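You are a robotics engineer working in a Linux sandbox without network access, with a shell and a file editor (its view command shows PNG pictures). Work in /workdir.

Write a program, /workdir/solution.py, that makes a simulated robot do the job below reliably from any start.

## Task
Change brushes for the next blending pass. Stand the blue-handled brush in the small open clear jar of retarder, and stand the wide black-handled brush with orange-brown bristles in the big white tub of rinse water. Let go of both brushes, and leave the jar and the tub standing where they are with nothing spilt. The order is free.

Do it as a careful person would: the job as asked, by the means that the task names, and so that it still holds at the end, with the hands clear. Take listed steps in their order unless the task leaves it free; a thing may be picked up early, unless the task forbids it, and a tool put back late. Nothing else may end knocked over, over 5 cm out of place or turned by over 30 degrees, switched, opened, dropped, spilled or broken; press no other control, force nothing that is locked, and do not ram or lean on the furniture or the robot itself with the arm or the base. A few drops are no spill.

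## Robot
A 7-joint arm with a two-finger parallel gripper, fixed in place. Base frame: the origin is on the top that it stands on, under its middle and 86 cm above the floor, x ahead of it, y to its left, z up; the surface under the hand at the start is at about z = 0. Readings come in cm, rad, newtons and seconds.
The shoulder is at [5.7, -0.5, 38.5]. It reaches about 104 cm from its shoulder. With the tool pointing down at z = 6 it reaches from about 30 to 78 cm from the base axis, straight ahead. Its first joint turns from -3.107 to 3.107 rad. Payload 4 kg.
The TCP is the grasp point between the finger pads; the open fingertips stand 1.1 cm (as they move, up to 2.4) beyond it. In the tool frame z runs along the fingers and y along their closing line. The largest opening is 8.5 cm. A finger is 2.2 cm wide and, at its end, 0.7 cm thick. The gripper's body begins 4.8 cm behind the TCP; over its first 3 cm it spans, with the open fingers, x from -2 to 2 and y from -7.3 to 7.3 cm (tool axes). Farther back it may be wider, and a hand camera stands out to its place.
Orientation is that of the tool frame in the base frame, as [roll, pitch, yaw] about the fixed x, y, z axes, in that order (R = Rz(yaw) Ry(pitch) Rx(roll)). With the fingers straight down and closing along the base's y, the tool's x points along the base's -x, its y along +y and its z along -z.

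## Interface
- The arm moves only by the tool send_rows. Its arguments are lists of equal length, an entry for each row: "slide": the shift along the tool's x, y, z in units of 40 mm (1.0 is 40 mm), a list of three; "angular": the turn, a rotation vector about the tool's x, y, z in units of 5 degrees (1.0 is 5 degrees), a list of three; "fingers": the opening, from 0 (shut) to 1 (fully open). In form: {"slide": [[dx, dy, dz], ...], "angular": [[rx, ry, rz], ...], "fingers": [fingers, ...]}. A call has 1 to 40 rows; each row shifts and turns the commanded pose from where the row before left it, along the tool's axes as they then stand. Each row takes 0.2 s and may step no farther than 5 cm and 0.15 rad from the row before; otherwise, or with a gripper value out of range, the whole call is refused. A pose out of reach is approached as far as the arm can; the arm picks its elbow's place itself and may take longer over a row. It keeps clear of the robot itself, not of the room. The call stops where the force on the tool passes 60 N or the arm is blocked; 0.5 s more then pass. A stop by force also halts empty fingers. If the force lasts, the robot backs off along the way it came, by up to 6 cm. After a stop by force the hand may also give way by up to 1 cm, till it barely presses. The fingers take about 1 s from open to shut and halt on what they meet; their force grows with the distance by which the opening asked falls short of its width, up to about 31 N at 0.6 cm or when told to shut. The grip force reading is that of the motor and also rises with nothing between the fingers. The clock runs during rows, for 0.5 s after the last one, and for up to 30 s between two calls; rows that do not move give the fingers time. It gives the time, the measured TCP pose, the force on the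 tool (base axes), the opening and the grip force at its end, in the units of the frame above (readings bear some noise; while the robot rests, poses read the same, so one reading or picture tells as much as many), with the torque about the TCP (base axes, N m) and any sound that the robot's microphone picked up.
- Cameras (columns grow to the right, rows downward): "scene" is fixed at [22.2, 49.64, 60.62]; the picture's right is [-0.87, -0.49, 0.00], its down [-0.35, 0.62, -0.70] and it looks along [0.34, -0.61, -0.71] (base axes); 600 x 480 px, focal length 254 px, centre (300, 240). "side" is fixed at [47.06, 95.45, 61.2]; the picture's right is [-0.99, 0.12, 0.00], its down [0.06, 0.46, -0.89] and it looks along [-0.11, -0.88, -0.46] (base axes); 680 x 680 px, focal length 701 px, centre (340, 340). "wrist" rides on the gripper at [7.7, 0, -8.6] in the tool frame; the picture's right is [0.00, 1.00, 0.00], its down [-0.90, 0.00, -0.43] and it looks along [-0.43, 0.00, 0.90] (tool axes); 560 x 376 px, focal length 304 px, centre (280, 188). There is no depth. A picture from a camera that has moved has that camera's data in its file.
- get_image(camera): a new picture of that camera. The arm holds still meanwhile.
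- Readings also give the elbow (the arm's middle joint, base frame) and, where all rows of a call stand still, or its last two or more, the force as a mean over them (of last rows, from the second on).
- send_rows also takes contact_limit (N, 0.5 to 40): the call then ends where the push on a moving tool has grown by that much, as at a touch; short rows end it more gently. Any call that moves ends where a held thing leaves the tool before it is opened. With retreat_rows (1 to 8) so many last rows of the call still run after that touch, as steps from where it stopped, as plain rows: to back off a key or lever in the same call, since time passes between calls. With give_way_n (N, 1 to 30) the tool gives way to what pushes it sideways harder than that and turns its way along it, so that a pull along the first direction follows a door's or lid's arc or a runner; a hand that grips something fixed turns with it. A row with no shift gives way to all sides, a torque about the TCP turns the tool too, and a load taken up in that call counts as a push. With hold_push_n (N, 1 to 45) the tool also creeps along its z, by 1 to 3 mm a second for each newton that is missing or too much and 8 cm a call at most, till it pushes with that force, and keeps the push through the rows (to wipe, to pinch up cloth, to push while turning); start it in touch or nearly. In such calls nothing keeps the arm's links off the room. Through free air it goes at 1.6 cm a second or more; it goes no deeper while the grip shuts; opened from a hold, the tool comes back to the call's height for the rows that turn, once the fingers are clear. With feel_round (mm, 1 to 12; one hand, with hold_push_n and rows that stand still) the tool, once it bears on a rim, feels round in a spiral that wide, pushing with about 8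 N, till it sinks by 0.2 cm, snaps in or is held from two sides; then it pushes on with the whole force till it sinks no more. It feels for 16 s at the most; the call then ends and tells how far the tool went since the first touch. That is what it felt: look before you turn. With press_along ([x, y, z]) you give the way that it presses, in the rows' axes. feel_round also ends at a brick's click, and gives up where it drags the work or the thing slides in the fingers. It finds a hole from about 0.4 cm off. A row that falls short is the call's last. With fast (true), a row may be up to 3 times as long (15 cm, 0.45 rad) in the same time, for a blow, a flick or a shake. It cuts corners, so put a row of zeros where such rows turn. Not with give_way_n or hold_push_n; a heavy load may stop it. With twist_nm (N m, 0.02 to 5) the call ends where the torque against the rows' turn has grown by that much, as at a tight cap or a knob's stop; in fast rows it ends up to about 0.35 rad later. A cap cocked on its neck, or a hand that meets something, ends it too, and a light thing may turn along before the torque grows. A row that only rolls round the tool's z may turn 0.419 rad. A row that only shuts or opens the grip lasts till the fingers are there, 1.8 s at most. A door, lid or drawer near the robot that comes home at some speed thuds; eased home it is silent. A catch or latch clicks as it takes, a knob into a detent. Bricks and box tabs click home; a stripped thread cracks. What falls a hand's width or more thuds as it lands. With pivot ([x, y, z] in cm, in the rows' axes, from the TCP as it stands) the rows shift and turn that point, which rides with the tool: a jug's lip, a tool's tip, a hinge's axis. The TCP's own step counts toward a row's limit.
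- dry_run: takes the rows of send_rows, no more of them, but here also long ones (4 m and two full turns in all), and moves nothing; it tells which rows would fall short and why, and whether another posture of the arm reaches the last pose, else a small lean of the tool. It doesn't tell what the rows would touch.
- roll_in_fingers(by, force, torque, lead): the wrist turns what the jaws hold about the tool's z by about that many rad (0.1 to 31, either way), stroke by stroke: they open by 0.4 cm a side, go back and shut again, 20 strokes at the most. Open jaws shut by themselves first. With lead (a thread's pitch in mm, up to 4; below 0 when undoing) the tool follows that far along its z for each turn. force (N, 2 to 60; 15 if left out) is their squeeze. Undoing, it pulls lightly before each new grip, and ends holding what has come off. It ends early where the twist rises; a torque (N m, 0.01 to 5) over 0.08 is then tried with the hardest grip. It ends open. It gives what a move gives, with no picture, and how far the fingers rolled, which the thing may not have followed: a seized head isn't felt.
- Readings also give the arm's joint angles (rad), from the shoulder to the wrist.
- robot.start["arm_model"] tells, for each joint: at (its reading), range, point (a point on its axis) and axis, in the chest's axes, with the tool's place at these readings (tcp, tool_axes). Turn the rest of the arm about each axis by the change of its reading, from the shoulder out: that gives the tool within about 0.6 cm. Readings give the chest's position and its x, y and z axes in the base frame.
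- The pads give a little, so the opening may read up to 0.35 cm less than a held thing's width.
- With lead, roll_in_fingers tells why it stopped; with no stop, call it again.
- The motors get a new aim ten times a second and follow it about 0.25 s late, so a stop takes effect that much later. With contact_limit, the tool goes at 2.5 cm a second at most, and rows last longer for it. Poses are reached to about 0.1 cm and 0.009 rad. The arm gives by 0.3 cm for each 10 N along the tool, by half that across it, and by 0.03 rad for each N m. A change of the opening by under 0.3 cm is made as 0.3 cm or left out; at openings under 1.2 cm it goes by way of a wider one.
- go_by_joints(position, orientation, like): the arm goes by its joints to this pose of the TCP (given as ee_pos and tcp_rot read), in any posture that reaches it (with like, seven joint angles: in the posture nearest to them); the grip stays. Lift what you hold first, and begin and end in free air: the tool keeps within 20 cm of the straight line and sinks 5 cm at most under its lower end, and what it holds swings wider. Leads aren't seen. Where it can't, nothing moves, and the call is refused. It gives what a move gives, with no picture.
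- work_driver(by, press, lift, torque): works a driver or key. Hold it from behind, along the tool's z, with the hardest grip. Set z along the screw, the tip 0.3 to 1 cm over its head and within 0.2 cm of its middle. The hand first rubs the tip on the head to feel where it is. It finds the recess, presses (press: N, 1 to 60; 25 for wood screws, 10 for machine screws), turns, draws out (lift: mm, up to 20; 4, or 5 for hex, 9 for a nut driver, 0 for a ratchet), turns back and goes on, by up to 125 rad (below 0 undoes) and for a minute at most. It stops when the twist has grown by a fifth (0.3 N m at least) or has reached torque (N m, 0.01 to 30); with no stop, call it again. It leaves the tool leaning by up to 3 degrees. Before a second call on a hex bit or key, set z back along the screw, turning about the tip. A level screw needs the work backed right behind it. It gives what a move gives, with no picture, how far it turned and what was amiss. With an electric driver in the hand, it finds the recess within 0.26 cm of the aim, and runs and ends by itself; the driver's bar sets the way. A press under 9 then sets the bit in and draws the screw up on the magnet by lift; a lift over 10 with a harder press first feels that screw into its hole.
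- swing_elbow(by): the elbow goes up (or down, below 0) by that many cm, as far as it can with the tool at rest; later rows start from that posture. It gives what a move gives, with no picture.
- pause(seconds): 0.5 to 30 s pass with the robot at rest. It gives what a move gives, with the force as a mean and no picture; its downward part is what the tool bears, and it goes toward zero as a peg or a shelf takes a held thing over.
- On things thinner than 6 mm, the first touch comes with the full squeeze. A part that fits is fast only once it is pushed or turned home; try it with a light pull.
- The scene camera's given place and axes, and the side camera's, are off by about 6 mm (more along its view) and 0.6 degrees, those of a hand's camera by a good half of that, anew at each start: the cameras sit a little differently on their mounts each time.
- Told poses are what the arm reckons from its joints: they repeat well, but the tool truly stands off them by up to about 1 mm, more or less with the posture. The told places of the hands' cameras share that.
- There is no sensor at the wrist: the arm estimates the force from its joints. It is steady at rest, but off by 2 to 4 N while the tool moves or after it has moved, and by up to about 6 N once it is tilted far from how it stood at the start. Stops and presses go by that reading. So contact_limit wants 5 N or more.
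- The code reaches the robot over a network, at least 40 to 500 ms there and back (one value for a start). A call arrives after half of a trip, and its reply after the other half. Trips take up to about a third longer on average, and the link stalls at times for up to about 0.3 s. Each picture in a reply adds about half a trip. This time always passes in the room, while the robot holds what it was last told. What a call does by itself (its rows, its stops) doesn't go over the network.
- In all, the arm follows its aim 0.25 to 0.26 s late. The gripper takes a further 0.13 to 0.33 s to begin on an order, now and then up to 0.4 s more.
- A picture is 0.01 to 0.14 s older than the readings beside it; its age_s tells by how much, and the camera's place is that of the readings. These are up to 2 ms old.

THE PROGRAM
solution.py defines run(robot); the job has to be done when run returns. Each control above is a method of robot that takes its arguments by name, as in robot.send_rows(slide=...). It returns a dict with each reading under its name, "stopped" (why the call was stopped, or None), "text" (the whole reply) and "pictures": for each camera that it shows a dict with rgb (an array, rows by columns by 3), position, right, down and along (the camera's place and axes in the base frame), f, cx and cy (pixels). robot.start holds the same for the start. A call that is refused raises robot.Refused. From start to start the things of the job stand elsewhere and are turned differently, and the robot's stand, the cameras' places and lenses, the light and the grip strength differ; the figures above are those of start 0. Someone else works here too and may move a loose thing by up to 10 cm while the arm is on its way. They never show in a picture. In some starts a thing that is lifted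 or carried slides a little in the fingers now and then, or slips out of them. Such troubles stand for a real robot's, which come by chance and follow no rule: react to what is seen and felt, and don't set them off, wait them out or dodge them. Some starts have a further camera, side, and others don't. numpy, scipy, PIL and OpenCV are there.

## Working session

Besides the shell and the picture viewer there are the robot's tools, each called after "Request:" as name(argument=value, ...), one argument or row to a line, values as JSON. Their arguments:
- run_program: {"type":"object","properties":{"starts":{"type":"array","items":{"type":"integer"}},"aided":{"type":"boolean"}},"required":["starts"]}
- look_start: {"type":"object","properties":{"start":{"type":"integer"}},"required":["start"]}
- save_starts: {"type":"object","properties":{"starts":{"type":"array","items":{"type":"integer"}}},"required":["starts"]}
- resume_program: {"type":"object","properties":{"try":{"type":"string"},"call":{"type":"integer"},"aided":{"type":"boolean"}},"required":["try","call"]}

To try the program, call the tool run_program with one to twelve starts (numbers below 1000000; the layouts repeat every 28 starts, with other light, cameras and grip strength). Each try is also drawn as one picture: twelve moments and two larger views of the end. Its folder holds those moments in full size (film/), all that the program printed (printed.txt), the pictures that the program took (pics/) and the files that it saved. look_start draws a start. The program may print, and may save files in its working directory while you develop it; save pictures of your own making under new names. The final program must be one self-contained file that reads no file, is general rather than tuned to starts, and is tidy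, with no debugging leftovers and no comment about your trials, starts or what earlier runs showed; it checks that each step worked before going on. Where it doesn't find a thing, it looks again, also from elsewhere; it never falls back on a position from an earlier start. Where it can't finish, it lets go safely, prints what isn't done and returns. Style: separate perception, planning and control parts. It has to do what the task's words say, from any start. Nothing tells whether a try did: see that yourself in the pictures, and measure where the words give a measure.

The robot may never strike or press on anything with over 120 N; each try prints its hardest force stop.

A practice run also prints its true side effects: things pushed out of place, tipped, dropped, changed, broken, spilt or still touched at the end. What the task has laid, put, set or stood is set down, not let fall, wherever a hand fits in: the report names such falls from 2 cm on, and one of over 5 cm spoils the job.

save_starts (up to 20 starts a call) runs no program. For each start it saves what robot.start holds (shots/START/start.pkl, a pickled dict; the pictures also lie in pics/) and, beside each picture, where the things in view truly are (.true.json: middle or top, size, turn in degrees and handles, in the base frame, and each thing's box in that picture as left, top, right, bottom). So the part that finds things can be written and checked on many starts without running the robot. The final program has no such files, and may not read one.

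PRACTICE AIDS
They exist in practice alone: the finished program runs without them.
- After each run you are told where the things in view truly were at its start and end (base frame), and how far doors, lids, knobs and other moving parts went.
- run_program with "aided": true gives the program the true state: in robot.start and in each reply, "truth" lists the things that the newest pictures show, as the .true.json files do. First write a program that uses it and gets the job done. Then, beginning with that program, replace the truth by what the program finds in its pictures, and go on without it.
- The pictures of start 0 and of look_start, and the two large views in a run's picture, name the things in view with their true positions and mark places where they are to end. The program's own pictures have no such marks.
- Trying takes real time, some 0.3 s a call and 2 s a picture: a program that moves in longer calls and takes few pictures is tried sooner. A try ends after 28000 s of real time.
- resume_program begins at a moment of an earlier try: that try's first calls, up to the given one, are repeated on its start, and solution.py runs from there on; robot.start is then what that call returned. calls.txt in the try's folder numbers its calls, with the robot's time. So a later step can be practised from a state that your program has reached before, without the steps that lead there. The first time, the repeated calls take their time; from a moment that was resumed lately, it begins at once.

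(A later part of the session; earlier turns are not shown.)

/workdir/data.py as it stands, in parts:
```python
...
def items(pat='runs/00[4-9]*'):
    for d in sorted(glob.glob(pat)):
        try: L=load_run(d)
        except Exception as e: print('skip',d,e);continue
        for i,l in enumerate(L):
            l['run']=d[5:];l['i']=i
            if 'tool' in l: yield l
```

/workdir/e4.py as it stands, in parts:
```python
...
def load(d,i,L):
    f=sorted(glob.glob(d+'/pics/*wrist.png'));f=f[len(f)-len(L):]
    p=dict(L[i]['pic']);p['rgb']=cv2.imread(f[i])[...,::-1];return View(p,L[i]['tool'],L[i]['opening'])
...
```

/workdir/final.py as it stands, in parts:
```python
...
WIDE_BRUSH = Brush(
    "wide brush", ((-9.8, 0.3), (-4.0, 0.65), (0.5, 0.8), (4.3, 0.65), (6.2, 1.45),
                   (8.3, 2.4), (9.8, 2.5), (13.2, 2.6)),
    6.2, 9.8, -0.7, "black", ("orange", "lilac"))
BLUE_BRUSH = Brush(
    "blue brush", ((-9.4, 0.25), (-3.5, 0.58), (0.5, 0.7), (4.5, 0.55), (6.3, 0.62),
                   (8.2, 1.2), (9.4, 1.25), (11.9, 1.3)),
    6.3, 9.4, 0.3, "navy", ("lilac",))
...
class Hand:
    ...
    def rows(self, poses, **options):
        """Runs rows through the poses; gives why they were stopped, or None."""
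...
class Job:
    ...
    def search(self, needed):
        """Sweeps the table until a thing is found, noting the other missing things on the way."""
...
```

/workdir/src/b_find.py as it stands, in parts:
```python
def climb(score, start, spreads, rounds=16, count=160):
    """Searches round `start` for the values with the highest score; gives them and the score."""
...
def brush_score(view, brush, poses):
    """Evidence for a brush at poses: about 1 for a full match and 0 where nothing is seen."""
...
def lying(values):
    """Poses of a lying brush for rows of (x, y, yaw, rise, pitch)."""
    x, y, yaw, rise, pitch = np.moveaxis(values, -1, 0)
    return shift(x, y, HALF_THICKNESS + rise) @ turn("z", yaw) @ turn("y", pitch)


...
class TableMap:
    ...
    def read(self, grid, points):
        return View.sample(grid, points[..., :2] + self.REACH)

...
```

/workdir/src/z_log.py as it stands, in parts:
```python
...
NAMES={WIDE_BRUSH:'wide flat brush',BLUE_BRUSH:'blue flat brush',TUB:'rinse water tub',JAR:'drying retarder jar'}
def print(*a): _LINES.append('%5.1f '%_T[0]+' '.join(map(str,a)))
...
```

Request:
run_program(
  starts=[113,114,115,116,117,118,119,120,121,122,123,124],
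  aided=true,
)

```text
start 113: the program ran to its end; ended at 293 s after 175 calls; force stops 0; side effects: none; picture: runs/014_start113/film.png
truly, at the start (base frame, cm): blue flat brush middle [54.7, 41.0, 0.6], turned 178.0 degrees; drying retarder jar middle [61.9, 63.2, 4.1], turned -52.0 degrees; wide flat brush middle [42.1, 11.6, 0.6], turned 44.0 degrees; rinse water tub middle [79.1, -17.9, 5.9], turned 58.0 degrees
truly, at the end (base frame, cm): blue flat brush middle [64.7, 65.1, 10.9], turned -146.0 degrees; drying retarder jar middle [61.9, 63.2, 4.1], turned -52.0 degrees; wide flat brush middle [83.0, -19.7, 11.6], turned 156.0 degrees; rinse water tub middle [79.1, -17.9, 5.9], turned 58.0 degrees; blue flat brush bristles middle [60.3, 62.1, 1.8], turned to 0.8 degrees (shut 0.0, open 55.0)
truly, parts that move: blue flat brush bristles turns from 0 (shut) to 55 (open) degrees: 0.4 at the start, -34.7 to 0.8 on the way, 0.8 at the end; mist bottle button slides from 0 (shut) to 6 (open) mm: -0 at the start, -0 to -0 on the way, -0 at the end; wide flat brush bristles turns from 0 (shut) to 55 (open) degrees: 0.6 at the start, -22.5 to 0.6 on the way, -0.1 at the end; glasses left arm turns from 0 (shut) to 77 (open) degrees: -0 at the start, -0 to -0 on the way, -0 at the end; glasses right arm turns from 0 (shut) to 87 (open) degrees: 0 at the start, 0 to 0 on the way, 0 at the end
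 44.5 The wide brush slipped out.
133.2 The wide brush stands in the rinse tub.
164.1 The blue brush slipped out.
223.0 The blue brush slipped out.
244.7 The blue brush slipped out.
293.0 The blue brush stands in the retarder jar.

start 114: the program ran to its end; ended at 243 s after 107 calls; force stops 0; side effects: none; picture: runs/014_start114/film.png
truly, at the start (base frame, cm): blue flat brush middle [59.3, 35.9, 0.6], turned -134.0 degrees; drying retarder jar middle [61.6, 58.1, 4.1], turned 166.0 degrees; wide flat brush middle [27.2, 13.4, 0.6], turned 5.0 degrees; rinse water tub middle [62.7, -23.8, 5.9], turned 25.0 degrees; mist bottle button middle [65.2, -7.5, 9.7], slid to -0.0 (shut 0.0, open 0.6); mist bottle pump head middle [65.2, -7.5, 4.7], turned 115.0 degrees; cobalt blue tube cap middle [35.6, -10.3, 2.0], turned -117.0 degrees; cobalt blue paint tube middle [39.0, -4.8, 1.1], turned -117.0 degrees; mist bottle middle [65.2, -7.5, 3.7], turned 115.0 degrees; striped study canvas middle [34.6, -25.5, 0.9], turned -129.0 degrees; black canvas label middle [63.7, 3.5, 0.1], its own corners [[71.0, 8.9, 0.8], [54.6, 4.2, 0.0], [56.3, -2.0, 0.0], [72.7, 2.7, 0.9]], 100% lying open; primary yellow paint tube middle [26.7, -15.4, 1.1], turned -123.0 degrees
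truly, at the end (base frame, cm): blue flat brush middle [63.0, 61.2, 11.0], turned -116.0 degrees; drying retarder jar middle [61.6, 58.1, 4.1], turned 166.0 degrees; wide flat brush middle [64.3, -27.8, 11.6], turned 111.0 degrees; rinse water tub middle [62.7, -23.8, 5.9], turned 25.0 degrees; blue flat brush bristles middle [60.7, 56.4, 1.9], turned to 0.7 degrees (shut 0.0, open 55.0)
truly, parts that move: mist bottle button slides from 0 (shut) to 6 (open) mm: -0 at the start, -0 to -0 on the way, -0 at the end; glasses left arm turns from 0 (shut) to 77 (open) degrees: -0 at the start, -0 to -0 on the way, -0 at the end; glasses right arm turns from 0 (shut) to 87 (open) degrees: 0 at the start, 0 to 0 on the way, 0 at the end; blue flat brush bristles turns from 0 (shut) to 55 (open) degrees: 0.4 at the start, 0 to 0.7 on the way, 0.7 at the end; wide flat brush bristles turns from 0 (shut) to 55 (open) degrees: 0.6 at the start, -12.5 to 0.6 on the way, -0 at the end
143.4 The wide brush stands in the rinse tub.
242.4 The blue brush stands in the retarder jar.

start 115: the program ran to its end; ended at 301 s after 174 calls; force stops 0; side effects: none; picture: runs/014_start115/film.png
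truly, at the start (base frame, cm): blue flat brush middle [30.1, 33.2, 0.6], turned 33.0 degrees; drying retarder jar middle [50.3, 52.8, 4.1], turned 58.0 degrees; wide flat brush middle [21.3, 18.3, 0.6], turned -33.0 degrees; rinse water tub middle [72.4, -13.1, 5.9], turned -78.0 degrees; blue flat brush bristles middle [38.8, 39.0, 0.4], turned to 0.4 degrees (shut 0.0, open 55.0); wide flat brush bristles middle [30.8, 12.2, 0.6], turned to 0.6 degrees (shut 0.0, open 55.0)
truly, at the end (base frame, cm): blue flat brush middle [50.4, 56.3, 10.9], turned -91.0 degrees; drying retarder jar middle [50.3, 52.8, 4.1], turned 58.0 degrees; wide flat brush middle [76.0, -10.8, 11.6], turned -148.0 degrees; rinse water tub middle [72.4, -13.1, 5.9], turned -78.0 degrees; blue flat brush bristles middle [50.3, 51.0, 1.8], turned to 0.7 degrees (shut 0.0, open 55.0)
truly, parts that move: blue flat brush bristles turns from 0 (shut) to 55 (open) degrees: 0.4 at the start, -16.3 to 0.7 on the way, 0.7 at the end; wide flat brush bristles turns from 0 (shut) to 55 (open) degrees: 0.6 at the start, -32.8 to 0.6 on the way, -0 at the end; mist bottle button slides from 0 (shut) to 6 (open) mm: -0 at the start, -0 to -0 on the way, -0 at the end; glasses left arm turns from 0 (shut) to 77 (open) degrees: -0 at the start, -0 to -0 on the way, -0 at the end; glasses right arm turns from 0 (shut) to 87 (open) degrees: 0 at the start, 0 to 0 on the way, 0 at the end
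117.3 The wide brush stands in the rinse tub.
145.6 The blue brush slipped out.
168.1 The blue brush slipped out.
191.5 The blue brush slipped out.
214.3 The blue brush slipped out.
300.6 The blue brush stands in the retarder jar.

start 116: the program ran to its end; ended at 248 s after 153 calls; force stops 0; side effects: none; picture: runs/014_start116/film.png
truly, at the start (base frame, cm): blue flat brush middle [32.5, 13.8, 0.6], turned 41.0 degrees; drying retarder jar middle [63.0, 59.6, 4.1], turned -72.0 degrees; wide flat brush middle [33.4, 2.3, 0.6], turned 38.0 degrees; rinse water tub middle [67.7, -27.0, 5.9], turned -141.0 degrees; blue flat brush bristles middle [40.3, 20.8, 0.4], turned to 0.4 degrees (shut 0.0, open 55.0); clear plastic wrapper middle [62.4, 13.2, 1.1], its own corners [[69.4, 21.4, 0.0], [52.1, 16.6, 0.3], [55.3, 4.9, 0.0], [72.4, 9.5, 0.0]], 87% lying open; wide flat brush bristles middle [42.3, 9.4, 0.6], turned to 0.6 degrees (shut 0.0, open 55.0); mist bottle button middle [65.2, -7.5, 9.7], slid to -0.0 (shut 0.0, open 0.6); black canvas label middle [63.7, 3.5, 0.1], its own corners [[71.0, 8.9, 0.8], [54.6, 4.2, 0.0], [56.3, -1.9, 0.0], [72.7, 2.7, 0.9]], 100% lying open; mist bottle pump head middle [65.2, -7.5, 4.7], turned 115.0 degrees
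truly, at the end (base frame, cm): blue flat brush middle [65.6, 61.7, 10.9], turned -141.0 degrees; drying retarder jar middle [63.0, 59.6, 4.1], turned -72.0 degrees; wide flat brush middle [70.6, -30.2, 11.6], turned 132.0 degrees; rinse water tub middle [67.8, -27.0, 5.9], turned -141.0 degrees; blue flat brush bristles middle [61.6, 58.4, 1.8], turned to 0.8 degrees (shut 0.0, open 55.0)
truly, parts that move: blue flat brush bristles turns from 0 (shut) to 55 (open) degrees: 0.4 at the start, -5.4 to 0.8 on the way, 0.8 at the end; wide flat brush bristles turns from 0 (shut) to 55 (open) degrees: 0.6 at the start, -15.6 to 0.6 on the way, -0 at the end; mist bottle button slides from 0 (shut) to 6 (open) mm: -0 at the start, -0 to -0 on the way, -0 at the end; glasses left arm turns from 0 (shut) to 77 (open) degrees: -0 at the start, -0 to -0 on the way, -0 at the end; glasses right arm turns from 0 (shut) to 87 (open) degrees: 0 at the start, 0 to 0 on the way, 0 at the end
 42.6 Setback: the fingers did not shut on the handle.
 64.6 The wide brush slipped out.
120.5 The wide brush slipped out.
167.8 The wide brush stands in the rinse tub.
248.4 The blue brush stands in the retarder jar.

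start 117: the program ran to its end; ended at 150 s after 85 calls; force stops 0; side effects: none; picture: runs/014_start117/film.png
truly, at the start (base frame, cm): blue flat brush middle [52.1, 38.7, 0.6], turned 135.0 degrees; drying retarder jar middle [76.5, 61.7, 4.1], turned 122.0 degrees; wide flat brush middle [25.2, 21.1, 0.6], turned -71.0 degrees; rinse water tub middle [66.8, -19.1, 5.9], turned -110.0 degrees; mist bottle button middle [68.7, -3.9, 9.7], slid to -0.0 (shut 0.0, open 0.6); cobalt blue tube cap middle [39.2, -6.8, 2.0], turned -117.0 degrees; cobalt blue paint tube middle [42.5, -1.3, 1.1], turned -117.0 degrees; mist bottle pump head middle [68.7, -3.9, 4.7], turned 115.0 degrees; primary yellow paint tube middle [30.3, -11.8, 1.1], turned -123.0 degrees; mist bottle middle [68.7, -3.9, 3.7], turned 115.0 degrees; striped study canvas middle [38.2, -21.9, 0.9], turned -129.0 degrees; primary yellow tube cap middle [26.4, -17.0, 2.0], turned -123.0 degrees; wide flat brush bristles middle [28.9, 10.4, 0.6], turned to 0.6 degrees (shut 0.0, open 55.0); primary red paint tube middle [23.3, -9.0, 1.1], turned -135.0 degrees; black canvas label middle [67.2, 7.0, 0.1], its own corners [[74.5, 12.4, 0.8], [58.1, 7.8, 0.0], [59.9, 1.6, 0.0], [76.2, 6.2, 0.9]], 100% lying open
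truly, at the end (base frame, cm): blue flat brush middle [79.2, 63.8, 10.9], turned -140.0 degrees; drying retarder jar middle [76.5, 61.7, 4.1], turned 122.0 degrees; wide flat brush middle [68.8, -22.9, 11.6], turned 121.0 degrees; rinse water tub middle [66.8, -19.2, 5.9], turned -111.0 degrees; blue flat brush bristles middle [75.2, 60.3, 1.8], turned to 0.7 degrees (shut 0.0, open 55.0)
truly, parts that move: mist bottle button slides from 0 (shut) to 6 (open) mm: -0 at the start, -0 to -0 on the way, -0 at the end; wide flat brush bristles turns from 0 (shut) to 55 (open) degrees: 0.6 at the start, -21.6 to 0.6 on the way, 0.2 at the end; glasses left arm turns from 0 (shut) to 77 (open) degrees: -0 at the start, -0 to -0 on the way, -0 at the end; glasses right arm turns from 0 (shut) to 87 (open) degrees: 0 at the start, 0 to 0 on the way, 0 at the end; blue flat brush bristles turns from 0 (shut) to 55 (open) degrees: 0.4 at the start, -4.5 to 0.7 on the way, 0.7 at the end
 59.4 The wide brush slipped out.
105.1 The wide brush stands in the rinse tub.
150.2 The blue brush stands in the retarder jar.

start 118: the program ran to its end; ended at 214 s after 107 calls; force stops 0; side effects: none; picture: runs/014_start118/film.png
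truly, at the start (base frame, cm): blue flat brush middle [32.8, 45.4, 0.6], turned -142.0 degrees; drying retarder jar middle [52.4, 58.3, 4.1], turned -157.0 degrees; wide flat brush middle [32.5, 15.9, 0.6], turned -101.0 degrees; rinse water tub middle [63.7, -17.7, 5.9], turned 62.0 degrees; blue flat brush bristles middle [24.5, 39.0, 0.4], turned to 0.4 degrees (shut 0.0, open 55.0)
truly, at the end (base frame, cm): blue flat brush middle [52.5, 61.8, 10.9], turned -89.0 degrees; drying retarder jar middle [52.4, 58.4, 4.1], turned -157.0 degrees; wide flat brush middle [65.6, -21.5, 11.6], turned 118.0 degrees; rinse water tub middle [63.7, -17.7, 5.9], turned 62.0 degrees; blue flat brush bristles middle [52.6, 56.5, 1.8], turned to 0.9 degrees (shut 0.0, open 55.0)
truly, parts that move: blue flat brush bristles turns from 0 (shut) to 55 (open) degrees: 0.4 at the start, -30.5 to 0.9 on the way, 0.9 at the end; mist bottle button slides from 0 (shut) to 6 (open) mm: -0 at the start, -0 to -0 on the way, -0 at the end; glasses left arm turns from 0 (shut) to 77 (open) degrees: -0 at the start, -0 to -0 on the way, -0 at the end; glasses right arm turns from 0 (shut) to 87 (open) degrees: 0 at the start, 0 to 0 on the way, 0 at the end; wide flat brush bristles turns from 0 (shut) to 55 (open) degrees: 0.6 at the start, -33.2 to 0.6 on the way, -0 at the end
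 91.0 The wide brush stands in the rinse tub.
115.5 The blue brush slipped out.
213.7 The blue brush stands in the retarder jar.

start 119: the program ran to its end; ended at 165 s after 92 calls; force stops 0; side effects: none; picture: runs/014_start119/film.png
truly, at the start (base frame, cm): blue flat brush middle [53.0, 39.9, 0.6], turned -70.0 degrees; drying retarder jar middle [78.1, 59.5, 4.1], turned -125.0 degrees; wide flat brush middle [23.5, 10.6, 0.6], turned 58.0 degrees; rinse water tub middle [72.0, -18.4, 5.9], turned 150.0 degrees; wide flat brush bristles middle [29.5, 20.3, 0.6], turned to 0.6 degrees (shut 0.0, open 55.0); blue flat brush bristles middle [56.6, 30.0, 0.4], turned to 0.4 degrees (shut 0.0, open 55.0)
truly, at the end (base frame, cm): blue flat brush middle [80.7, 61.7, 10.9], turned -141.0 degrees; drying retarder jar middle [78.1, 59.5, 4.1], turned -125.0 degrees; wide flat brush middle [74.4, -21.9, 11.7], turned 121.0 degrees; rinse water tub middle [72.0, -18.4, 5.9], turned 150.0 degrees; blue flat brush bristles middle [76.7, 58.3, 1.8], turned to 0.7 degrees (shut 0.0, open 55.0)
truly, parts that move: wide flat brush bristles turns from 0 (shut) to 55 (open) degrees: 0.6 at the start, -12.3 to 0.6 on the way, -0 at the end; blue flat brush bristles turns from 0 (shut) to 55 (open) degrees: 0.4 at the start, 0 to 0.7 on the way, 0.7 at the end; mist bottle button slides from 0 (shut) to 6 (open) mm: -0 at the start, -0 to -0 on the way, -0 at the end; glasses left arm turns from 0 (shut) to 77 (open) degrees: -0 at the start, -0 to -0 on the way, -0 at the end; glasses right arm turns from 0 (shut) to 87 (open) degrees: 0 at the start, 0 to 0 on the way, 0 at the end
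107.8 The wide brush stands in the rinse tub.
164.9 The blue brush stands in the retarder jar.

start 120: the program ran to its end; ended at 324 s after 223 calls; force stops 0; side effects: none; picture: runs/014_start120/film.png
truly, at the start (base frame, cm): blue flat brush middle [49.4, 47.0, 0.6], turned -165.0 degrees; drying retarder jar middle [68.0, 57.3, 4.1], turned -9.0 degrees; wide flat brush middle [39.5, 13.4, 0.6], turned 53.0 degrees; rinse water tub middle [75.9, -16.7, 5.9], turned -78.0 degrees; blue flat brush bristles middle [39.3, 44.3, 0.4], turned to 0.4 degrees (shut 0.0, open 55.0)
truly, at the end (base frame, cm): blue flat brush middle [71.3, 58.2, 10.9], turned -166.0 degrees; drying retarder jar middle [68.0, 57.3, 4.1], turned -9.0 degrees; wide flat brush middle [78.8, -19.8, 11.6], turned 133.0 degrees; rinse water tub middle [75.9, -16.7, 5.9], turned -78.0 degrees; blue flat brush bristles middle [66.2, 56.8, 1.8], turned to 0.8 degrees (shut 0.0, open 55.0); clear plastic wrapper middle [69.4, 20.3, 1.1], its own corners [[76.5, 28.5, 0.0], [59.1, 23.6, 0.3], [62.4, 12.0, 0.0], [79.5, 16.6, 0.0]], 87% lying open
truly, parts that move: blue flat brush bristles turns from 0 (shut) to 55 (open) degrees: 0.4 at the start, 0 to 0.8 on the way, 0.8 at the end; mist bottle button slides from 0 (shut) to 6 (open) mm: -0 at the start, -0 to -0 on the way, -0 at the end; glasses left arm turns from 0 (shut) to 77 (open) degrees: -0 at the start, -0 to -0 on the way, -0 at the end; glasses right arm turns from 0 (shut) to 87 (open) degrees: 0 at the start, 0 to 0 on the way, 0 at the end; wide flat brush bristles turns from 0 (shut) to 55 (open) degrees: 0.6 at the start, -2.6 to 0.6 on the way, -0.1 at the end
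 76.4 The wide brush slipped out.
179.0 The wide brush stands in the rinse tub.
200.9 Setback: the fingers did not shut on the handle.
223.5 The blue brush slipped out.
247.6 The blue brush slipped out.
323.8 The blue brush stands in the retarder jar.

start 121: the program ran to its end; ended at 206 s after 110 calls; force stops 0; side effects: none; picture: runs/014_start121/film.png
truly, at the start (base frame, cm): blue flat brush middle [48.9, 45.6, 0.6], turned 45.0 degrees; drying retarder jar middle [57.5, 61.7, 4.1], turned 27.0 degrees; wide flat brush middle [20.0, 23.8, 0.6], turned 10.0 degrees; rinse water tub middle [69.7, -11.2, 5.9], turned -46.0 degrees; wide flat brush bristles middle [31.2, 25.8, 0.6], turned to 0.6 degrees (shut 0.0, open 55.0); cobalt blue paint tube middle [42.5, 5.8, 1.1], turned -117.0 degrees
truly, at the end (base frame, cm): blue flat brush middle [57.9, 65.1, 10.9], turned -97.0 degrees; drying retarder jar middle [57.5, 61.8, 4.1], turned 27.0 degrees; wide flat brush middle [72.6, -14.4, 11.7], turned 129.0 degrees; rinse water tub middle [69.7, -11.2, 5.9], turned -46.0 degrees; blue flat brush bristles middle [57.2, 59.9, 1.8], turned to 0.7 degrees (shut 0.0, open 55.0)
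truly, parts that move: wide flat brush bristles turns from 0 (shut) to 55 (open) degrees: 0.6 at the start, -18 to 0.6 on the way, 0.1 at the end; mist bottle button slides from 0 (shut) to 6 (open) mm: -0 at the start, -0 to -0 on the way, -0 at the end; glasses left arm turns from 0 (shut) to 77 (open) degrees: -0 at the start, -0 to -0 on the way, -0 at the end; glasses right arm turns from 0 (shut) to 87 (open) degrees: 0 at the start, 0 to 0 on the way, 0 at the end; blue flat brush bristles turns from 0 (shut) to 55 (open) degrees: 0.4 at the start, 0 to 0.7 on the way, 0.7 at the end
 49.9 The wide brush slipped out.
 67.8 Setback: the wide brush is not where it was seen.
118.9 The wide brush stands in the rinse tub.
145.9 The blue brush slipped out.
206.0 The blue brush stands in the retarder jar.

start 122: the program ran to its end; ended at 350 s after 199 calls; force stops 0; side effects: none; picture: runs/014_start122/film.png
truly, at the start (base frame, cm): blue flat brush middle [47.3, 42.0, 0.6], turned -150.0 degrees; drying retarder jar middle [67.5, 58.3, 4.1], turned 156.0 degrees; wide flat brush middle [31.3, 8.9, 0.6], turned -109.0 degrees; rinse water tub middle [62.9, -24.4, 5.9], turned 33.0 degrees; mist bottle button middle [65.2, -7.5, 9.7], slid to -0.0 (shut 0.0, open 0.6); mist bottle pump head middle [65.2, -7.5, 4.7], turned 115.0 degrees; cobalt blue paint tube middle [39.0, -4.8, 1.1], turned -117.0 degrees
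truly, at the end (base frame, cm): blue flat brush middle [69.1, 61.4, 10.9], turned -117.0 degrees; drying retarder jar middle [67.6, 58.4, 4.1], turned 156.0 degrees; wide flat brush middle [65.1, -27.9, 11.6], turned 122.0 degrees; rinse water tub middle [62.8, -24.3, 5.9], turned 33.0 degrees; blue flat brush bristles middle [66.7, 56.7, 1.8], turned to 0.7 degrees (shut 0.0, open 55.0)
truly, parts that move: mist bottle button slides from 0 (shut) to 6 (open) mm: -0 at the start, -0 to -0 on the way, -0 at the end; blue flat brush bristles turns from 0 (shut) to 55 (open) degrees: 0.4 at the start, -38.7 to 0.7 on the way, 0.7 at the end; glasses left arm turns from 0 (shut) to 77 (open) degrees: -0 at the start, -0 to -0 on the way, -0 at the end; glasses right arm turns from 0 (shut) to 87 (open) degrees: 0 at the start, 0 to 0 on the way, 0 at the end; wide flat brush bristles turns from 0 (shut) to 55 (open) degrees: 0.6 at the start, -52.3 to 1.9 on the way, 0 at the end
 50.2 Setback: the wide brush is not where it was seen.
103.1 The wide brush stands in the rinse tub.
128.5 The blue brush slipped out.
155.6 The blue brush slipped out.
180.9 The blue brush slipped out.
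207.3 The blue brush slipped out.
275.1 The blue brush slipped out.
299.2 The blue brush slipped out.
349.6 The blue brush stands in the retarder jar.

start 123: the program ran to its end; ended at 417 s after 257 calls; force stops 0; side effects: none; picture: runs/014_start123/film.png
truly, at the start (base frame, cm): blue flat brush middle [63.4, 52.0, 0.6], turned -148.0 degrees; drying retarder jar middle [52.9, 63.6, 4.1], turned 67.0 degrees; wide flat brush middle [29.1, 18.6, 0.6], turned 7.0 degrees; rinse water tub middle [75.7, -14.4, 5.9], turned -138.0 degrees
truly, at the end (base frame, cm): blue flat brush middle [52.5, 67.0, 10.9], turned -84.0 degrees; drying retarder jar middle [52.9, 63.6, 4.1], turned 67.0 degrees; wide flat brush middle [78.7, -17.4, 11.6], turned 137.0 degrees; rinse water tub middle [75.7, -14.4, 5.9], turned -138.0 degrees; blue flat brush bristles middle [53.1, 61.7, 1.9], turned to -0.8 degrees (shut 0.0, open 55.0)
truly, parts that move: mist bottle button slides from 0 (shut) to 6 (open) mm: -0 at the start, -0 to -0 on the way, -0 at the end; glasses left arm turns from 0 (shut) to 77 (open) degrees: -0 at the start, -0 to -0 on the way, -0 at the end; glasses right arm turns from 0 (shut) to 87 (open) degrees: 0 at the start, 0 to 0 on the way, 0 at the end; blue flat brush bristles turns from 0 (shut) to 55 (open) degrees: 0.4 at the start, -0.8 to 33.7 on the way, -0.8 at the end; wide flat brush bristles turns from 0 (shut) to 55 (open) degrees: 0.6 at the start, -26.2 to 0.6 on the way, 0.2 at the end
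 44.2 Setback: the fingers shut on another part of the handle.
 65.8 The wide brush slipped out.
122.8 The wide brush slipped out.
171.3 The wide brush stands in the rinse tub.
230.0 The blue brush slipped out.
255.3 The blue brush slipped out.
281.3 The blue brush slipped out.
308.4 The blue brush slipped out.
341.2 The blue brush slipped out.
372.6 The blue brush slipped out.
417.3 The blue brush stands in the retarder jar.

start 124: the program ran to its end; ended at 164 s after 81 calls; force stops 0; side effects: none; picture: runs/014_start124/film.png
truly, at the start (base frame, cm): blue flat brush middle [45.9, 29.0, 0.6], turned 26.0 degrees; drying retarder jar middle [63.9, 51.1, 4.1], turned 8.0 degrees; wide flat brush middle [29.2, 17.0, 0.6], turned -75.0 degrees; rinse water tub middle [72.1, -22.3, 5.9], turned -114.0 degrees; cobalt blue paint tube middle [42.5, -1.3, 1.1], turned -117.0 degrees; wide flat brush bristles middle [32.3, 6.0, 0.6], turned to 0.6 degrees (shut 0.0, open 55.0); mist bottle button middle [68.7, -3.9, 9.7], slid to -0.0 (shut 0.0, open 0.6); cobalt blue tube cap middle [39.2, -6.8, 2.0], turned -117.0 degrees; mist bottle pump head middle [68.7, -3.9, 4.7], turned 115.0 degrees; clear plastic wrapper middle [65.9, 16.8, 1.1], its own corners [[72.9, 24.9, 0.0], [55.6, 20.1, 0.3], [58.9, 8.4, 0.0], [76.0, 13.1, 0.0]], 87% lying open; black canvas label middle [67.2, 7.0, 0.1], its own corners [[74.5, 12.4, 0.8], [58.1, 7.8, 0.0], [59.9, 1.6, 0.0], [76.2, 6.2, 0.9]], 100% lying open; mist bottle middle [68.7, -3.9, 3.7], turned 115.0 degrees; primary yellow paint tube middle [30.3, -11.8, 1.1], turned -123.0 degrees; blue flat brush bristles middle [55.3, 33.6, 0.4], turned to 0.4 degrees (shut 0.0, open 55.0)
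truly, at the end (base frame, cm): blue flat brush middle [65.3, 54.2, 10.9], turned -113.0 degrees; drying retarder jar middle [63.9, 51.1, 4.1], turned 8.0 degrees; wide flat brush middle [75.2, -25.2, 11.6], turned 140.0 degrees; rinse water tub middle [72.0, -22.2, 5.9], turned -114.0 degrees; blue flat brush bristles middle [63.2, 49.4, 1.8], turned to 0.7 degrees (shut 0.0, open 55.0)
truly, parts that move: wide flat brush bristles turns from 0 (shut) to 55 (open) degrees: 0.6 at the start, -16.8 to 0.6 on the way, 0 at the end; mist bottle button slides from 0 (shut) to 6 (open) mm: -0 at the start, -0 to -0 on the way, -0 at the end; blue flat brush bristles turns from 0 (shut) to 55 (open) degrees: 0.4 at the start, 0 to 0.7 on the way, 0.7 at the end; glasses left arm turns from 0 (shut) to 77 (open) degrees: -0 at the start, -0 to -0 on the way, -0 at the end; glasses right arm turns from 0 (shut) to 87 (open) degrees: 0 at the start, 0 to 0 on the way, 0 at the end
 50.7 Setback: the wide brush is not where it was seen.
107.2 The wide brush stands in the rinse tub.
163.5 The blue brush stands in the retarder jar.
```

```bash
cd /workdir && cat > worst.py <<'E'
import re,glob,sys,collections,numpy as np
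G=collections.defaultdict(list)
for f in sorted(glob.glob(sys.argv[1]+'/notes.txt')):
    n=f.split('/')[1][4:]
    for l in open(f):
        m=re.match(r'\s*[\d.]+\s+#(\d+) (\w+) (held|wide brush|blue brush|rinse tub|retarder jar) (-?[\d.]+)(.*)',l)
        if m and m[2]!='search':
            e=re.search(r'err (\[.*?\])',m[5]);G[m[2],m[3]].append((float(m[4]),round(float(np.linalg.norm(eval(e[1]))),1) if e else -1,n[5:]+'#'+m[1]))
        m=re.match(r'\s*[\d.]+\s+standing (-?[\d.]+)',l)
        if m: G['standing',''].append((float(m[1]),-1,n[5:]))
        if 'STOP' in l and 'held thing left' not in l or 'CRASH' in l: print(n,l.strip()[:150])
for k,v in sorted(G.items()):
    print(*k,len(v),'low',[(a,c) for a,b,c in sorted(v)[:3]],'err',[(b,c) for a,b,c in sorted(v,key=lambda x:-x[1])[:3]])
E
python3 worst.py 'runs/014*'; grep -h "held thing left" runs/014*/notes.txt | sed 's/.*\] \[/[/' | awk '{print $3}' | tr -d ']' | sort -n | tr '\n' ' '
```

```text
aim_at_brush blue brush 107 low [(0.74, '119#18'), (0.82, '119#19'), (0.83, '115#21')] err [(2.1, '120#42'), (2.1, '120#48'), (1.7, '120#32')]
aim_at_brush wide brush 70 low [(0.66, '115#8'), (0.69, '124#8'), (0.75, '120#12')] err [(1.6, '121#12'), (1.0, '120#12'), (1.0, '120#16')]
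aim_bristles held 48 low [(0.59, '119#21'), (0.66, '124#20'), (0.7, '114#15')] err [(1.3, '120#28'), (1.3, '120#29'), (1.0, '120#57')]
aim_bristles retarder jar 12 low [(0.59, '119#21'), (0.66, '124#20'), (0.68, '122#52')] err [(1.1, '113#43'), (1.1, '117#21'), (1.1, '121#28')]
aim_bristles rinse tub 12 low [(0.69, '115#14'), (0.78, '120#28'), (0.79, '121#17')] err [(0.9, '120#28'), (0.7, '121#17'), (0.6, '119#14')]
inspect blue brush 24 low [(0.95, '120#36'), (1.0, '123#46'), (1.0, '123#51')] err [(0.8, '123#42'), (0.6, '121#24'), (0.6, '122#48')]
inspect retarder jar 12 low [(0.89, '119#6'), (0.94, '124#6'), (0.97, '117#6')] err [(0.8, '121#6'), (0.7, '120#6'), (0.6, '122#6')]
inspect rinse tub 12 low [(0.98, '117#5'), (1.01, '115#5'), (1.04, '114#5')] err [(0.6, '120#5'), (0.6, '121#5'), (0.6, '123#5')]
inspect wide brush 13 low [(0.77, '116#9'), (0.77, '123#10'), (0.98, '120#14')] err [(0.5, '121#13'), (0.5, '123#14'), (0.5, '123#22')]
lay_down held 17 low [(0.38, '123#18'), (0.64, '114#10'), (0.73, '120#10')] err [(1.6, '120#53'), (1.1, '120#19'), (1.1, '120#24')]
pick held 73 low [(0.22, '123#9'), (0.43, '114#9'), (0.44, '115#9')] err [(5.3, '123#9'), (1.4, '120#13'), (1.4, '120#46')]
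seen_standing retarder jar 12 low [(0.7, '122#55'), (0.7, '120#60'), (0.72, '117#24')] err [(0.5, '116#39'), (0.5, '120#60'), (0.4, '115#46')]
seen_standing rinse tub 12 low [(0.92, '120#31'), (0.94, '115#17'), (1.01, '114#17')] err [(0.7, '120#31'), (0.6, '119#17'), (0.6, '123#29')]
stand retarder jar 12 low [(0.45, '117#23'), (0.48, '120#59'), (0.49, '119#23')] err [(1.1, '117#23'), (0.8, '116#38'), (0.8, '121#30')]
stand rinse tub 12 low [(0.38, '114#16'), (0.45, '115#16'), (0.46, '117#16')] err [(1.1, '122#15'), (0.5, '114#16'), (0.5, '118#12')]
standing  24 low [(0.69, '122'), (0.7, '113'), (0.7, '113')] err [(-1, '113'), (-1, '113'), (-1, '114')]
5.19 5.33 5.4 5.5 5.6 5.61 5.66 5.67 5.68 5.69 5.7 5.7 5.73 5.74 6.13 12.22 12.54 12.87 13.27 15.43 16.33 16.5 17.0 17.04 17.06 17.1 17.12 17.24 17.24 17.3 27.71 
```

View /workdir/runs/014_start123/film.png

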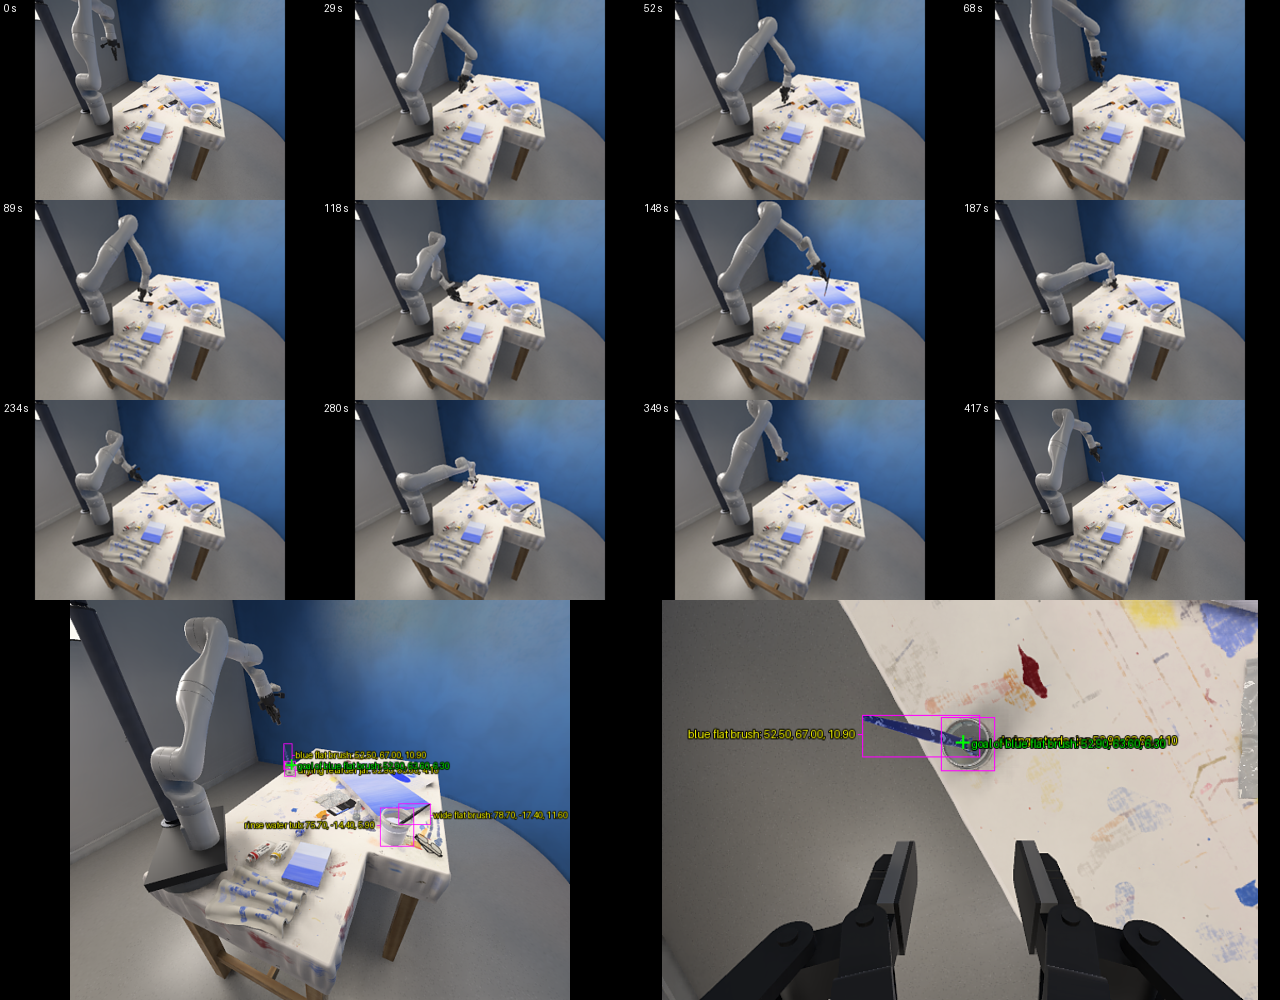

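```bash
cd /workdir && grep -v " search " runs/014_start120/notes.txt | cut -c1-118 | sed -n '3,200p' | grep -v "STOP\|slipped"
```

```text
 26.7   #7 aim_at_brush wide brush 0.92 [39.91, 13.81, 0.6] err [0.58, -0.08, 0.0] 0.3
 29.4   #8 aim_at_brush wide brush 0.76 [40.04, 13.98, 0.6] err [0.79, -0.08, 0.0] -0.2
 33.9   feel pick True 0.36 [0.3, -1.2, 2.1]
 36.2   #9 pick held 0.60 slip [0.0, 0.0, 0.0] tip err [-0.91, 0.2, -0.0]
 42.3   #10 lay_down held 0.73 slip [0.55, -0.01, -0.0] tip err [-0.95, -0.04, -0.4]
 48.5   feel set_down True 0.43 [-0.5, -0.8, 2.6]
 59.3   #11 aim_at_brush wide brush 1.13 [50.31, 23.78, 0.6] err [0.65, -0.18, 0.0] 0.0
 61.7   #12 aim_at_brush wide brush 0.75 [50.25, 24.1, 0.6] err [0.98, -0.21, 0.0] -0.6
 66.2   feel pick True 0.42 [-0.2, -1.4, 0.4]
 68.8   #13 pick held 0.67 slip [0.0, 0.0, 0.0] tip err [-1.28, 0.55, -0.0]
 78.8   #14 inspect wide brush 0.98 [53.5, 16.4, 0.6] err [0.32, -0.3, 0.0] 0.1
 81.7   #15 aim_at_brush wide brush 1.13 [53.28, 16.67, 0.6] err [0.65, -0.18, 0.0] -0.5
 84.0   #16 aim_at_brush wide brush 1.04 [53.37, 16.3, 1.56] err [0.27, -0.15, 0.96] -0.6
 85.2   #17 aim_at_brush wide brush 1.07 [53.44, 16.27, 1.53] err [0.22, -0.21, 0.93] -0.5
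 90.5   feel pick True 0.49 [0.2, -0.6, 1.3]
 93.0   #18 pick held 0.82 slip [0.0, 0.0, 0.0] tip err [-0.28, 0.64, -0.94]
 98.1   #19 lay_down held 1.22 slip [0.01, 0.0, 0.0] tip err [-0.24, 0.42, -1.0]
103.5   feel set_down True 2.92 [1.5, -1.1, 0.7]
109.6   #20 aim_at_brush wide brush 1.10 [51.0, 24.2, 0.6] err [0.7, -0.2, 0.0] -0.6
111.8   #21 aim_at_brush wide brush 0.99 [51.18, 23.84, 1.39] err [0.29, -0.16, 0.79] -0.5
113.0   #22 aim_at_brush wide brush 1.07 [51.22, 23.85, 1.38] err [0.28, -0.2, 0.78] -0.5
118.2   feel pick True 0.66 [1.5, -3.0, 2.3]
120.7   #23 pick held 0.74 slip [0.0, 0.0, 0.0] tip err [-0.31, 0.58, -0.92]
125.5   #24 lay_down held 1.26 slip [0.01, 0.0, 0.0] tip err [-0.34, 0.52, -0.95]
131.2   feel set_down True 2.77 [1.0, -2.6, 0.1]
137.4   #25 aim_at_brush wide brush 1.11 [51.26, 24.15, 0.6] err [0.62, -0.23, 0.0] -0.5
139.8   #26 aim_at_brush wide brush 0.84 [51.1, 24.44, 0.6] err [0.96, -0.24, 0.0] -1.0
144.4   feel pick True 0.42 [0.9, -2.3, 3.8]
147.4   #27 pick held 0.65 slip [0.0, 0.0, 0.0] tip err [-1.1, 0.72, 0.0]
156.0   #28 aim_bristles held 1.00 slip [0.19, 0.08, 0.0] tip err [-1.25, 0.19, -0.24]
156.0   #28 aim_bristles rinse tub 0.78 [75.39, -15.93, 0.0] err [-0.51, 0.77, 0.0] 0.0
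160.0   #29 aim_bristles held 0.98 slip [0.19, 0.08, 0.0] tip err [-1.29, 0.2, -0.29]
168.8   feel stand False -0.01 [1.3, -1.9, 0.7]
168.8   #30 stand rinse tub 0.57 [75.78, -16.32, 0.0] err [-0.12, 0.38, 0.0] 0.0
179.0   #31 seen_standing rinse tub 0.92 [76.52, -16.34, 0.0] err [0.62, 0.36, 0.0] 0.0
179.0   standing 0.70
179.0 The wide brush stands in the rinse tub.
183.7   #32 aim_at_brush blue brush 1.19 [48.82, 47.05, 2.22] err [0.55, -0.2, 1.62] -0.1
185.9   #33 aim_at_brush blue brush 1.17 [48.83, 47.01, 1.83] err [0.54, -0.15, 1.23] -0.3
187.2   #34 aim_at_brush blue brush 1.00 [48.71, 46.96, 0.6] err [0.67, -0.14, 0.0] -0.4
188.4    TRUTH moved blue flat brush [49.3, 47.0, 0.6] [48.4, 47.0, 0.6] -165.0 -164.0
188.4   #35 aim_at_brush blue brush 1.10 [48.64, 46.99, 1.88] err [-0.23, 0.08, 1.28] -1.1
190.4    TRUTH moved blue flat brush [48.4, 47.0, 0.6] [42.1, 46.7, 0.6] -164.0 -157.0
192.8   feel pick True 1.02 [0.8, -2.0, 1.3]
200.9 Setback: the fingers did not shut on the handle.
203.4   #36 inspect blue brush 0.95 [41.72, 46.98, 0.6] err [0.44, -0.16, 0.0] 0.1
206.2   #37 aim_at_brush blue brush 1.13 [41.9, 46.97, 0.6] err [0.27, -0.2, 0.0] 0.2
208.3   #38 aim_at_brush blue brush 0.97 [41.24, 47.11, 0.6] err [0.95, -0.14, 0.0] -0.7
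209.6   #39 aim_at_brush blue brush 0.97 [41.18, 47.08, 0.6] err [0.99, -0.1, 0.0] -1.0
213.7   feel pick False 0.40 [1.1, -4.3, 5.2]
216.4   #40 pick held 0.70 slip [0.0, 0.0, 0.0] tip err [-0.54, 0.4, -0.0]
225.9   #41 inspect blue brush 1.11 [47.79, 43.4, 0.6] err [0.39, -0.18, 0.0] 0.3
228.4   #42 aim_at_brush blue brush 1.15 [47.42, 43.48, 2.57] err [0.76, -0.15, 1.97] 0.0
230.8   #43 aim_at_brush blue brush 1.16 [47.57, 43.43, 2.02] err [0.6, -0.15, 1.42] 0.2
232.1   #44 aim_at_brush blue brush 1.11 [47.55, 43.42, 1.76] err [0.62, -0.13, 1.16] 0.2
233.4   #45 aim_at_brush blue brush 1.10 [47.38, 43.48, 1.95] err [0.81, -0.14, 1.35] 0.1
238.2   feel pick False 0.07 [-0.1, -2.0, 1.9]
240.9   #46 pick held 0.63 slip [0.0, 0.0, 0.0] tip err [-0.76, 0.18, -1.13]
249.2   #47 inspect blue brush 1.09 [47.99, 43.7, 0.6] err [0.41, -0.29, 0.0] -0.0
251.2   #48 aim_at_brush blue brush 1.17 [47.69, 43.63, 2.62] err [0.68, -0.14, 2.02] -0.2
253.4   #49 aim_at_brush blue brush 1.18 [47.81, 43.56, 1.99] err [0.55, -0.1, 1.39] -0.1
254.5   #50 aim_at_brush blue brush 1.11 [47.84, 43.64, 1.71] err [0.53, -0.19, 1.11] -0.0
255.6   #51 aim_at_brush blue brush 1.10 [47.62, 43.66, 1.94] err [0.75, -0.15, 1.34] -0.2
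260.5   feel pick False 0.07 [0.7, -1.0, 3.5]
263.3   #52 pick held 0.56 slip [0.0, 0.0, 0.0] tip err [-0.75, 0.0, -1.09]
269.6   #53 lay_down held 1.02 slip [-0.18, 0.01, -0.02] tip err [-0.81, 0.08, -1.41]
274.4   feel set_down True 3.38 [1.4, -3.4, 2.1]
285.1   #54 aim_at_brush blue brush 1.12 [50.35, 28.25, 0.6] err [0.33, -0.14, 0.0] 0.1
287.2   #55 aim_at_brush blue brush 0.97 [50.29, 28.64, 0.6] err [0.72, -0.18, 0.0] 0.1
291.9   feel pick True 0.43 [0.1, -2.2, 1.8]
294.6   #56 pick held 0.72 slip [0.0, 0.0, 0.0] tip err [-0.75, 0.09, -0.0]
303.0   #57 aim_bristles held 1.04 slip [0.23, -0.0, -0.07] tip err [-0.87, -0.02, -0.44]
303.0   #57 aim_bristles retarder jar 0.74 [67.77, 57.72, 0.0] err [-0.23, 0.42, 0.0] 0.0
306.7   #58 aim_bristles held 1.06 slip [0.26, -0.0, -0.08] tip err [-0.89, 0.11, -0.32]
313.9   feel stand False 0.02 [0.6, -1.3, 1.2]
313.9   #59 stand retarder jar 0.48 [67.76, 57.18, 0.0] err [-0.24, -0.12, 0.0] 0.0
323.8   #60 seen_standing retarder jar 0.70 [68.21, 57.71, 0.0] err [0.21, 0.41, 0.0] 0.0
323.8   standing 0.70
323.8 The blue brush stands in the retarder jar.
```

```bash
cd /workdir && cat > e8.py <<'E'
import sys
from multiprocessing import Pool
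exec(open('e4.py').read().split('def one')[0])
def one(d):
    L=pickle.load(open(d+'/log.pkl','rb'));out=[]
    for i,e in enumerate(L[:-1]):
        if e['tag']!='aim_at_brush' or L[i+1]['tag']!='pick': continue
        T={t['name']:t for t in e['truth'] or []}
        c=[(np.linalg.norm(np.array(T[NAMES[b]]['centre'])-e['tool'][:3,3]),k,b) for k,b in enumerate((WIDE_BRUSH,BLUE_BRUSH)) if NAMES[b] in T]
        if not c or min(c)[0]>11: continue
        b=min(c)[2];t=T[NAMES[b]];v=load(d,i,L)
        st=np.array([*t['centre'][:2],np.radians(t['yaw'])])
        lv,s=climb(lambda r:brush_score(v,b,lying(np.pad(r,((0,0),(0,2))))),st,(0.6,0.6,0.04),10,100)
        def rs(rows):
            lowest=rows[:,3]-10*np.abs(rows[:,4])
            return brush_score(v,b,lying(rows))-0.2*(np.maximum(-0.5-lowest,0)+np.maximum(rows[:,3]-4.5,0))
        r,s2=climb(rs,np.append(lv,(0,0)),(0.8,0.8,0.03,1.0,0.06),22)
        out.append((d[9:],i,b.name[:4],t['centre'][2],round(float(s),2),round(float(s2-s),2),round(float(r[3]),2),round(float(r[4]),3)))
    return out
if __name__=='__main__':
    with Pool(2) as p: R=sum(p.map(one,sum([sorted(glob.glob(a)) for a in sys.argv[1:]],[])),[])
    print('true raised',[r for r in R if r[3]>0.75])
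    A=np.array([r[4:] for r in R if r[3]<=0.75]);print(len(A));np.set_printoptions(suppress=True)
    print(np.percentile(A,[0,2,10,50,90,98,100],axis=0).round(3))
    print(sorted([r for r in R],key=lambda r:-r[6])[:10]);print(sorted([r for r in R],key=lambda r:-abs(r[7]))[:6])
E
time python3 e8.py 'runs/008*' 'runs/009*' 'runs/010*' 'runs/014*'
```

```text
true raised []
169
[[ 0.65   0.    -0.7   -0.099]
 [ 0.75   0.    -0.5   -0.081]
 [ 0.78   0.01  -0.432 -0.039]
 [ 0.97   0.04  -0.01  -0.007]
 [ 1.06   0.12   0.722  0.041]
 [ 1.096  0.156  1.101  0.067]
 [ 1.14   0.23   1.35   0.11 ]]
[('start120', 45, 'blue', 0.6, 0.98, 0.12, 1.35, 0.016), ('start120', 51, 'blue', 0.6, 0.95, 0.15, 1.35, 0.023), ('start105', 20, 'wide', 0.6, 0.76, 0.07, 1.22, -0.099), ('start112', 23, 'blue', 0.6, 0.88, 0.05, 1.13, -0.047), ('start105', 8, 'wide', 0.6, 0.76, 0.07, 1.05, -0.085), ('start105', 24, 'wide', 0.6, 0.75, 0.08, 1.01, -0.079), ('start24', 18, 'blue', 0.6, 1.06, 0.02, 0.93, 0.066), ('start115', 29, 'blue', 0.6, 0.87, 0.05, 0.93, -0.056), ('start120', 17, 'wide', 0.6, 0.87, 0.2, 0.93, -0.001), ('start3', 19, 'blue', 0.6, 0.79, 0.08, 0.92, -0.049)]
[('start106', 43, 'blue', 0.6, 1.02, 0.05, 0.71, 0.11), ('start105', 20, 'wide', 0.6, 0.76, 0.07, 1.22, -0.099), ('start105', 8, 'wide', 0.6, 0.76, 0.07, 1.05, -0.085), ('start111', 23, 'blue', 0.6, 0.88, 0.03, 0.85, -0.084), ('start110', 8, 'wide', 0.6, 0.75, 0.05, 0.52, -0.082), ('start25', 31, 'blue', 0.6, 0.99, 0.05, 0.66, 0.079)]
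real	0m14.921s
user	0m25.393s
sys	0m0.995s
```

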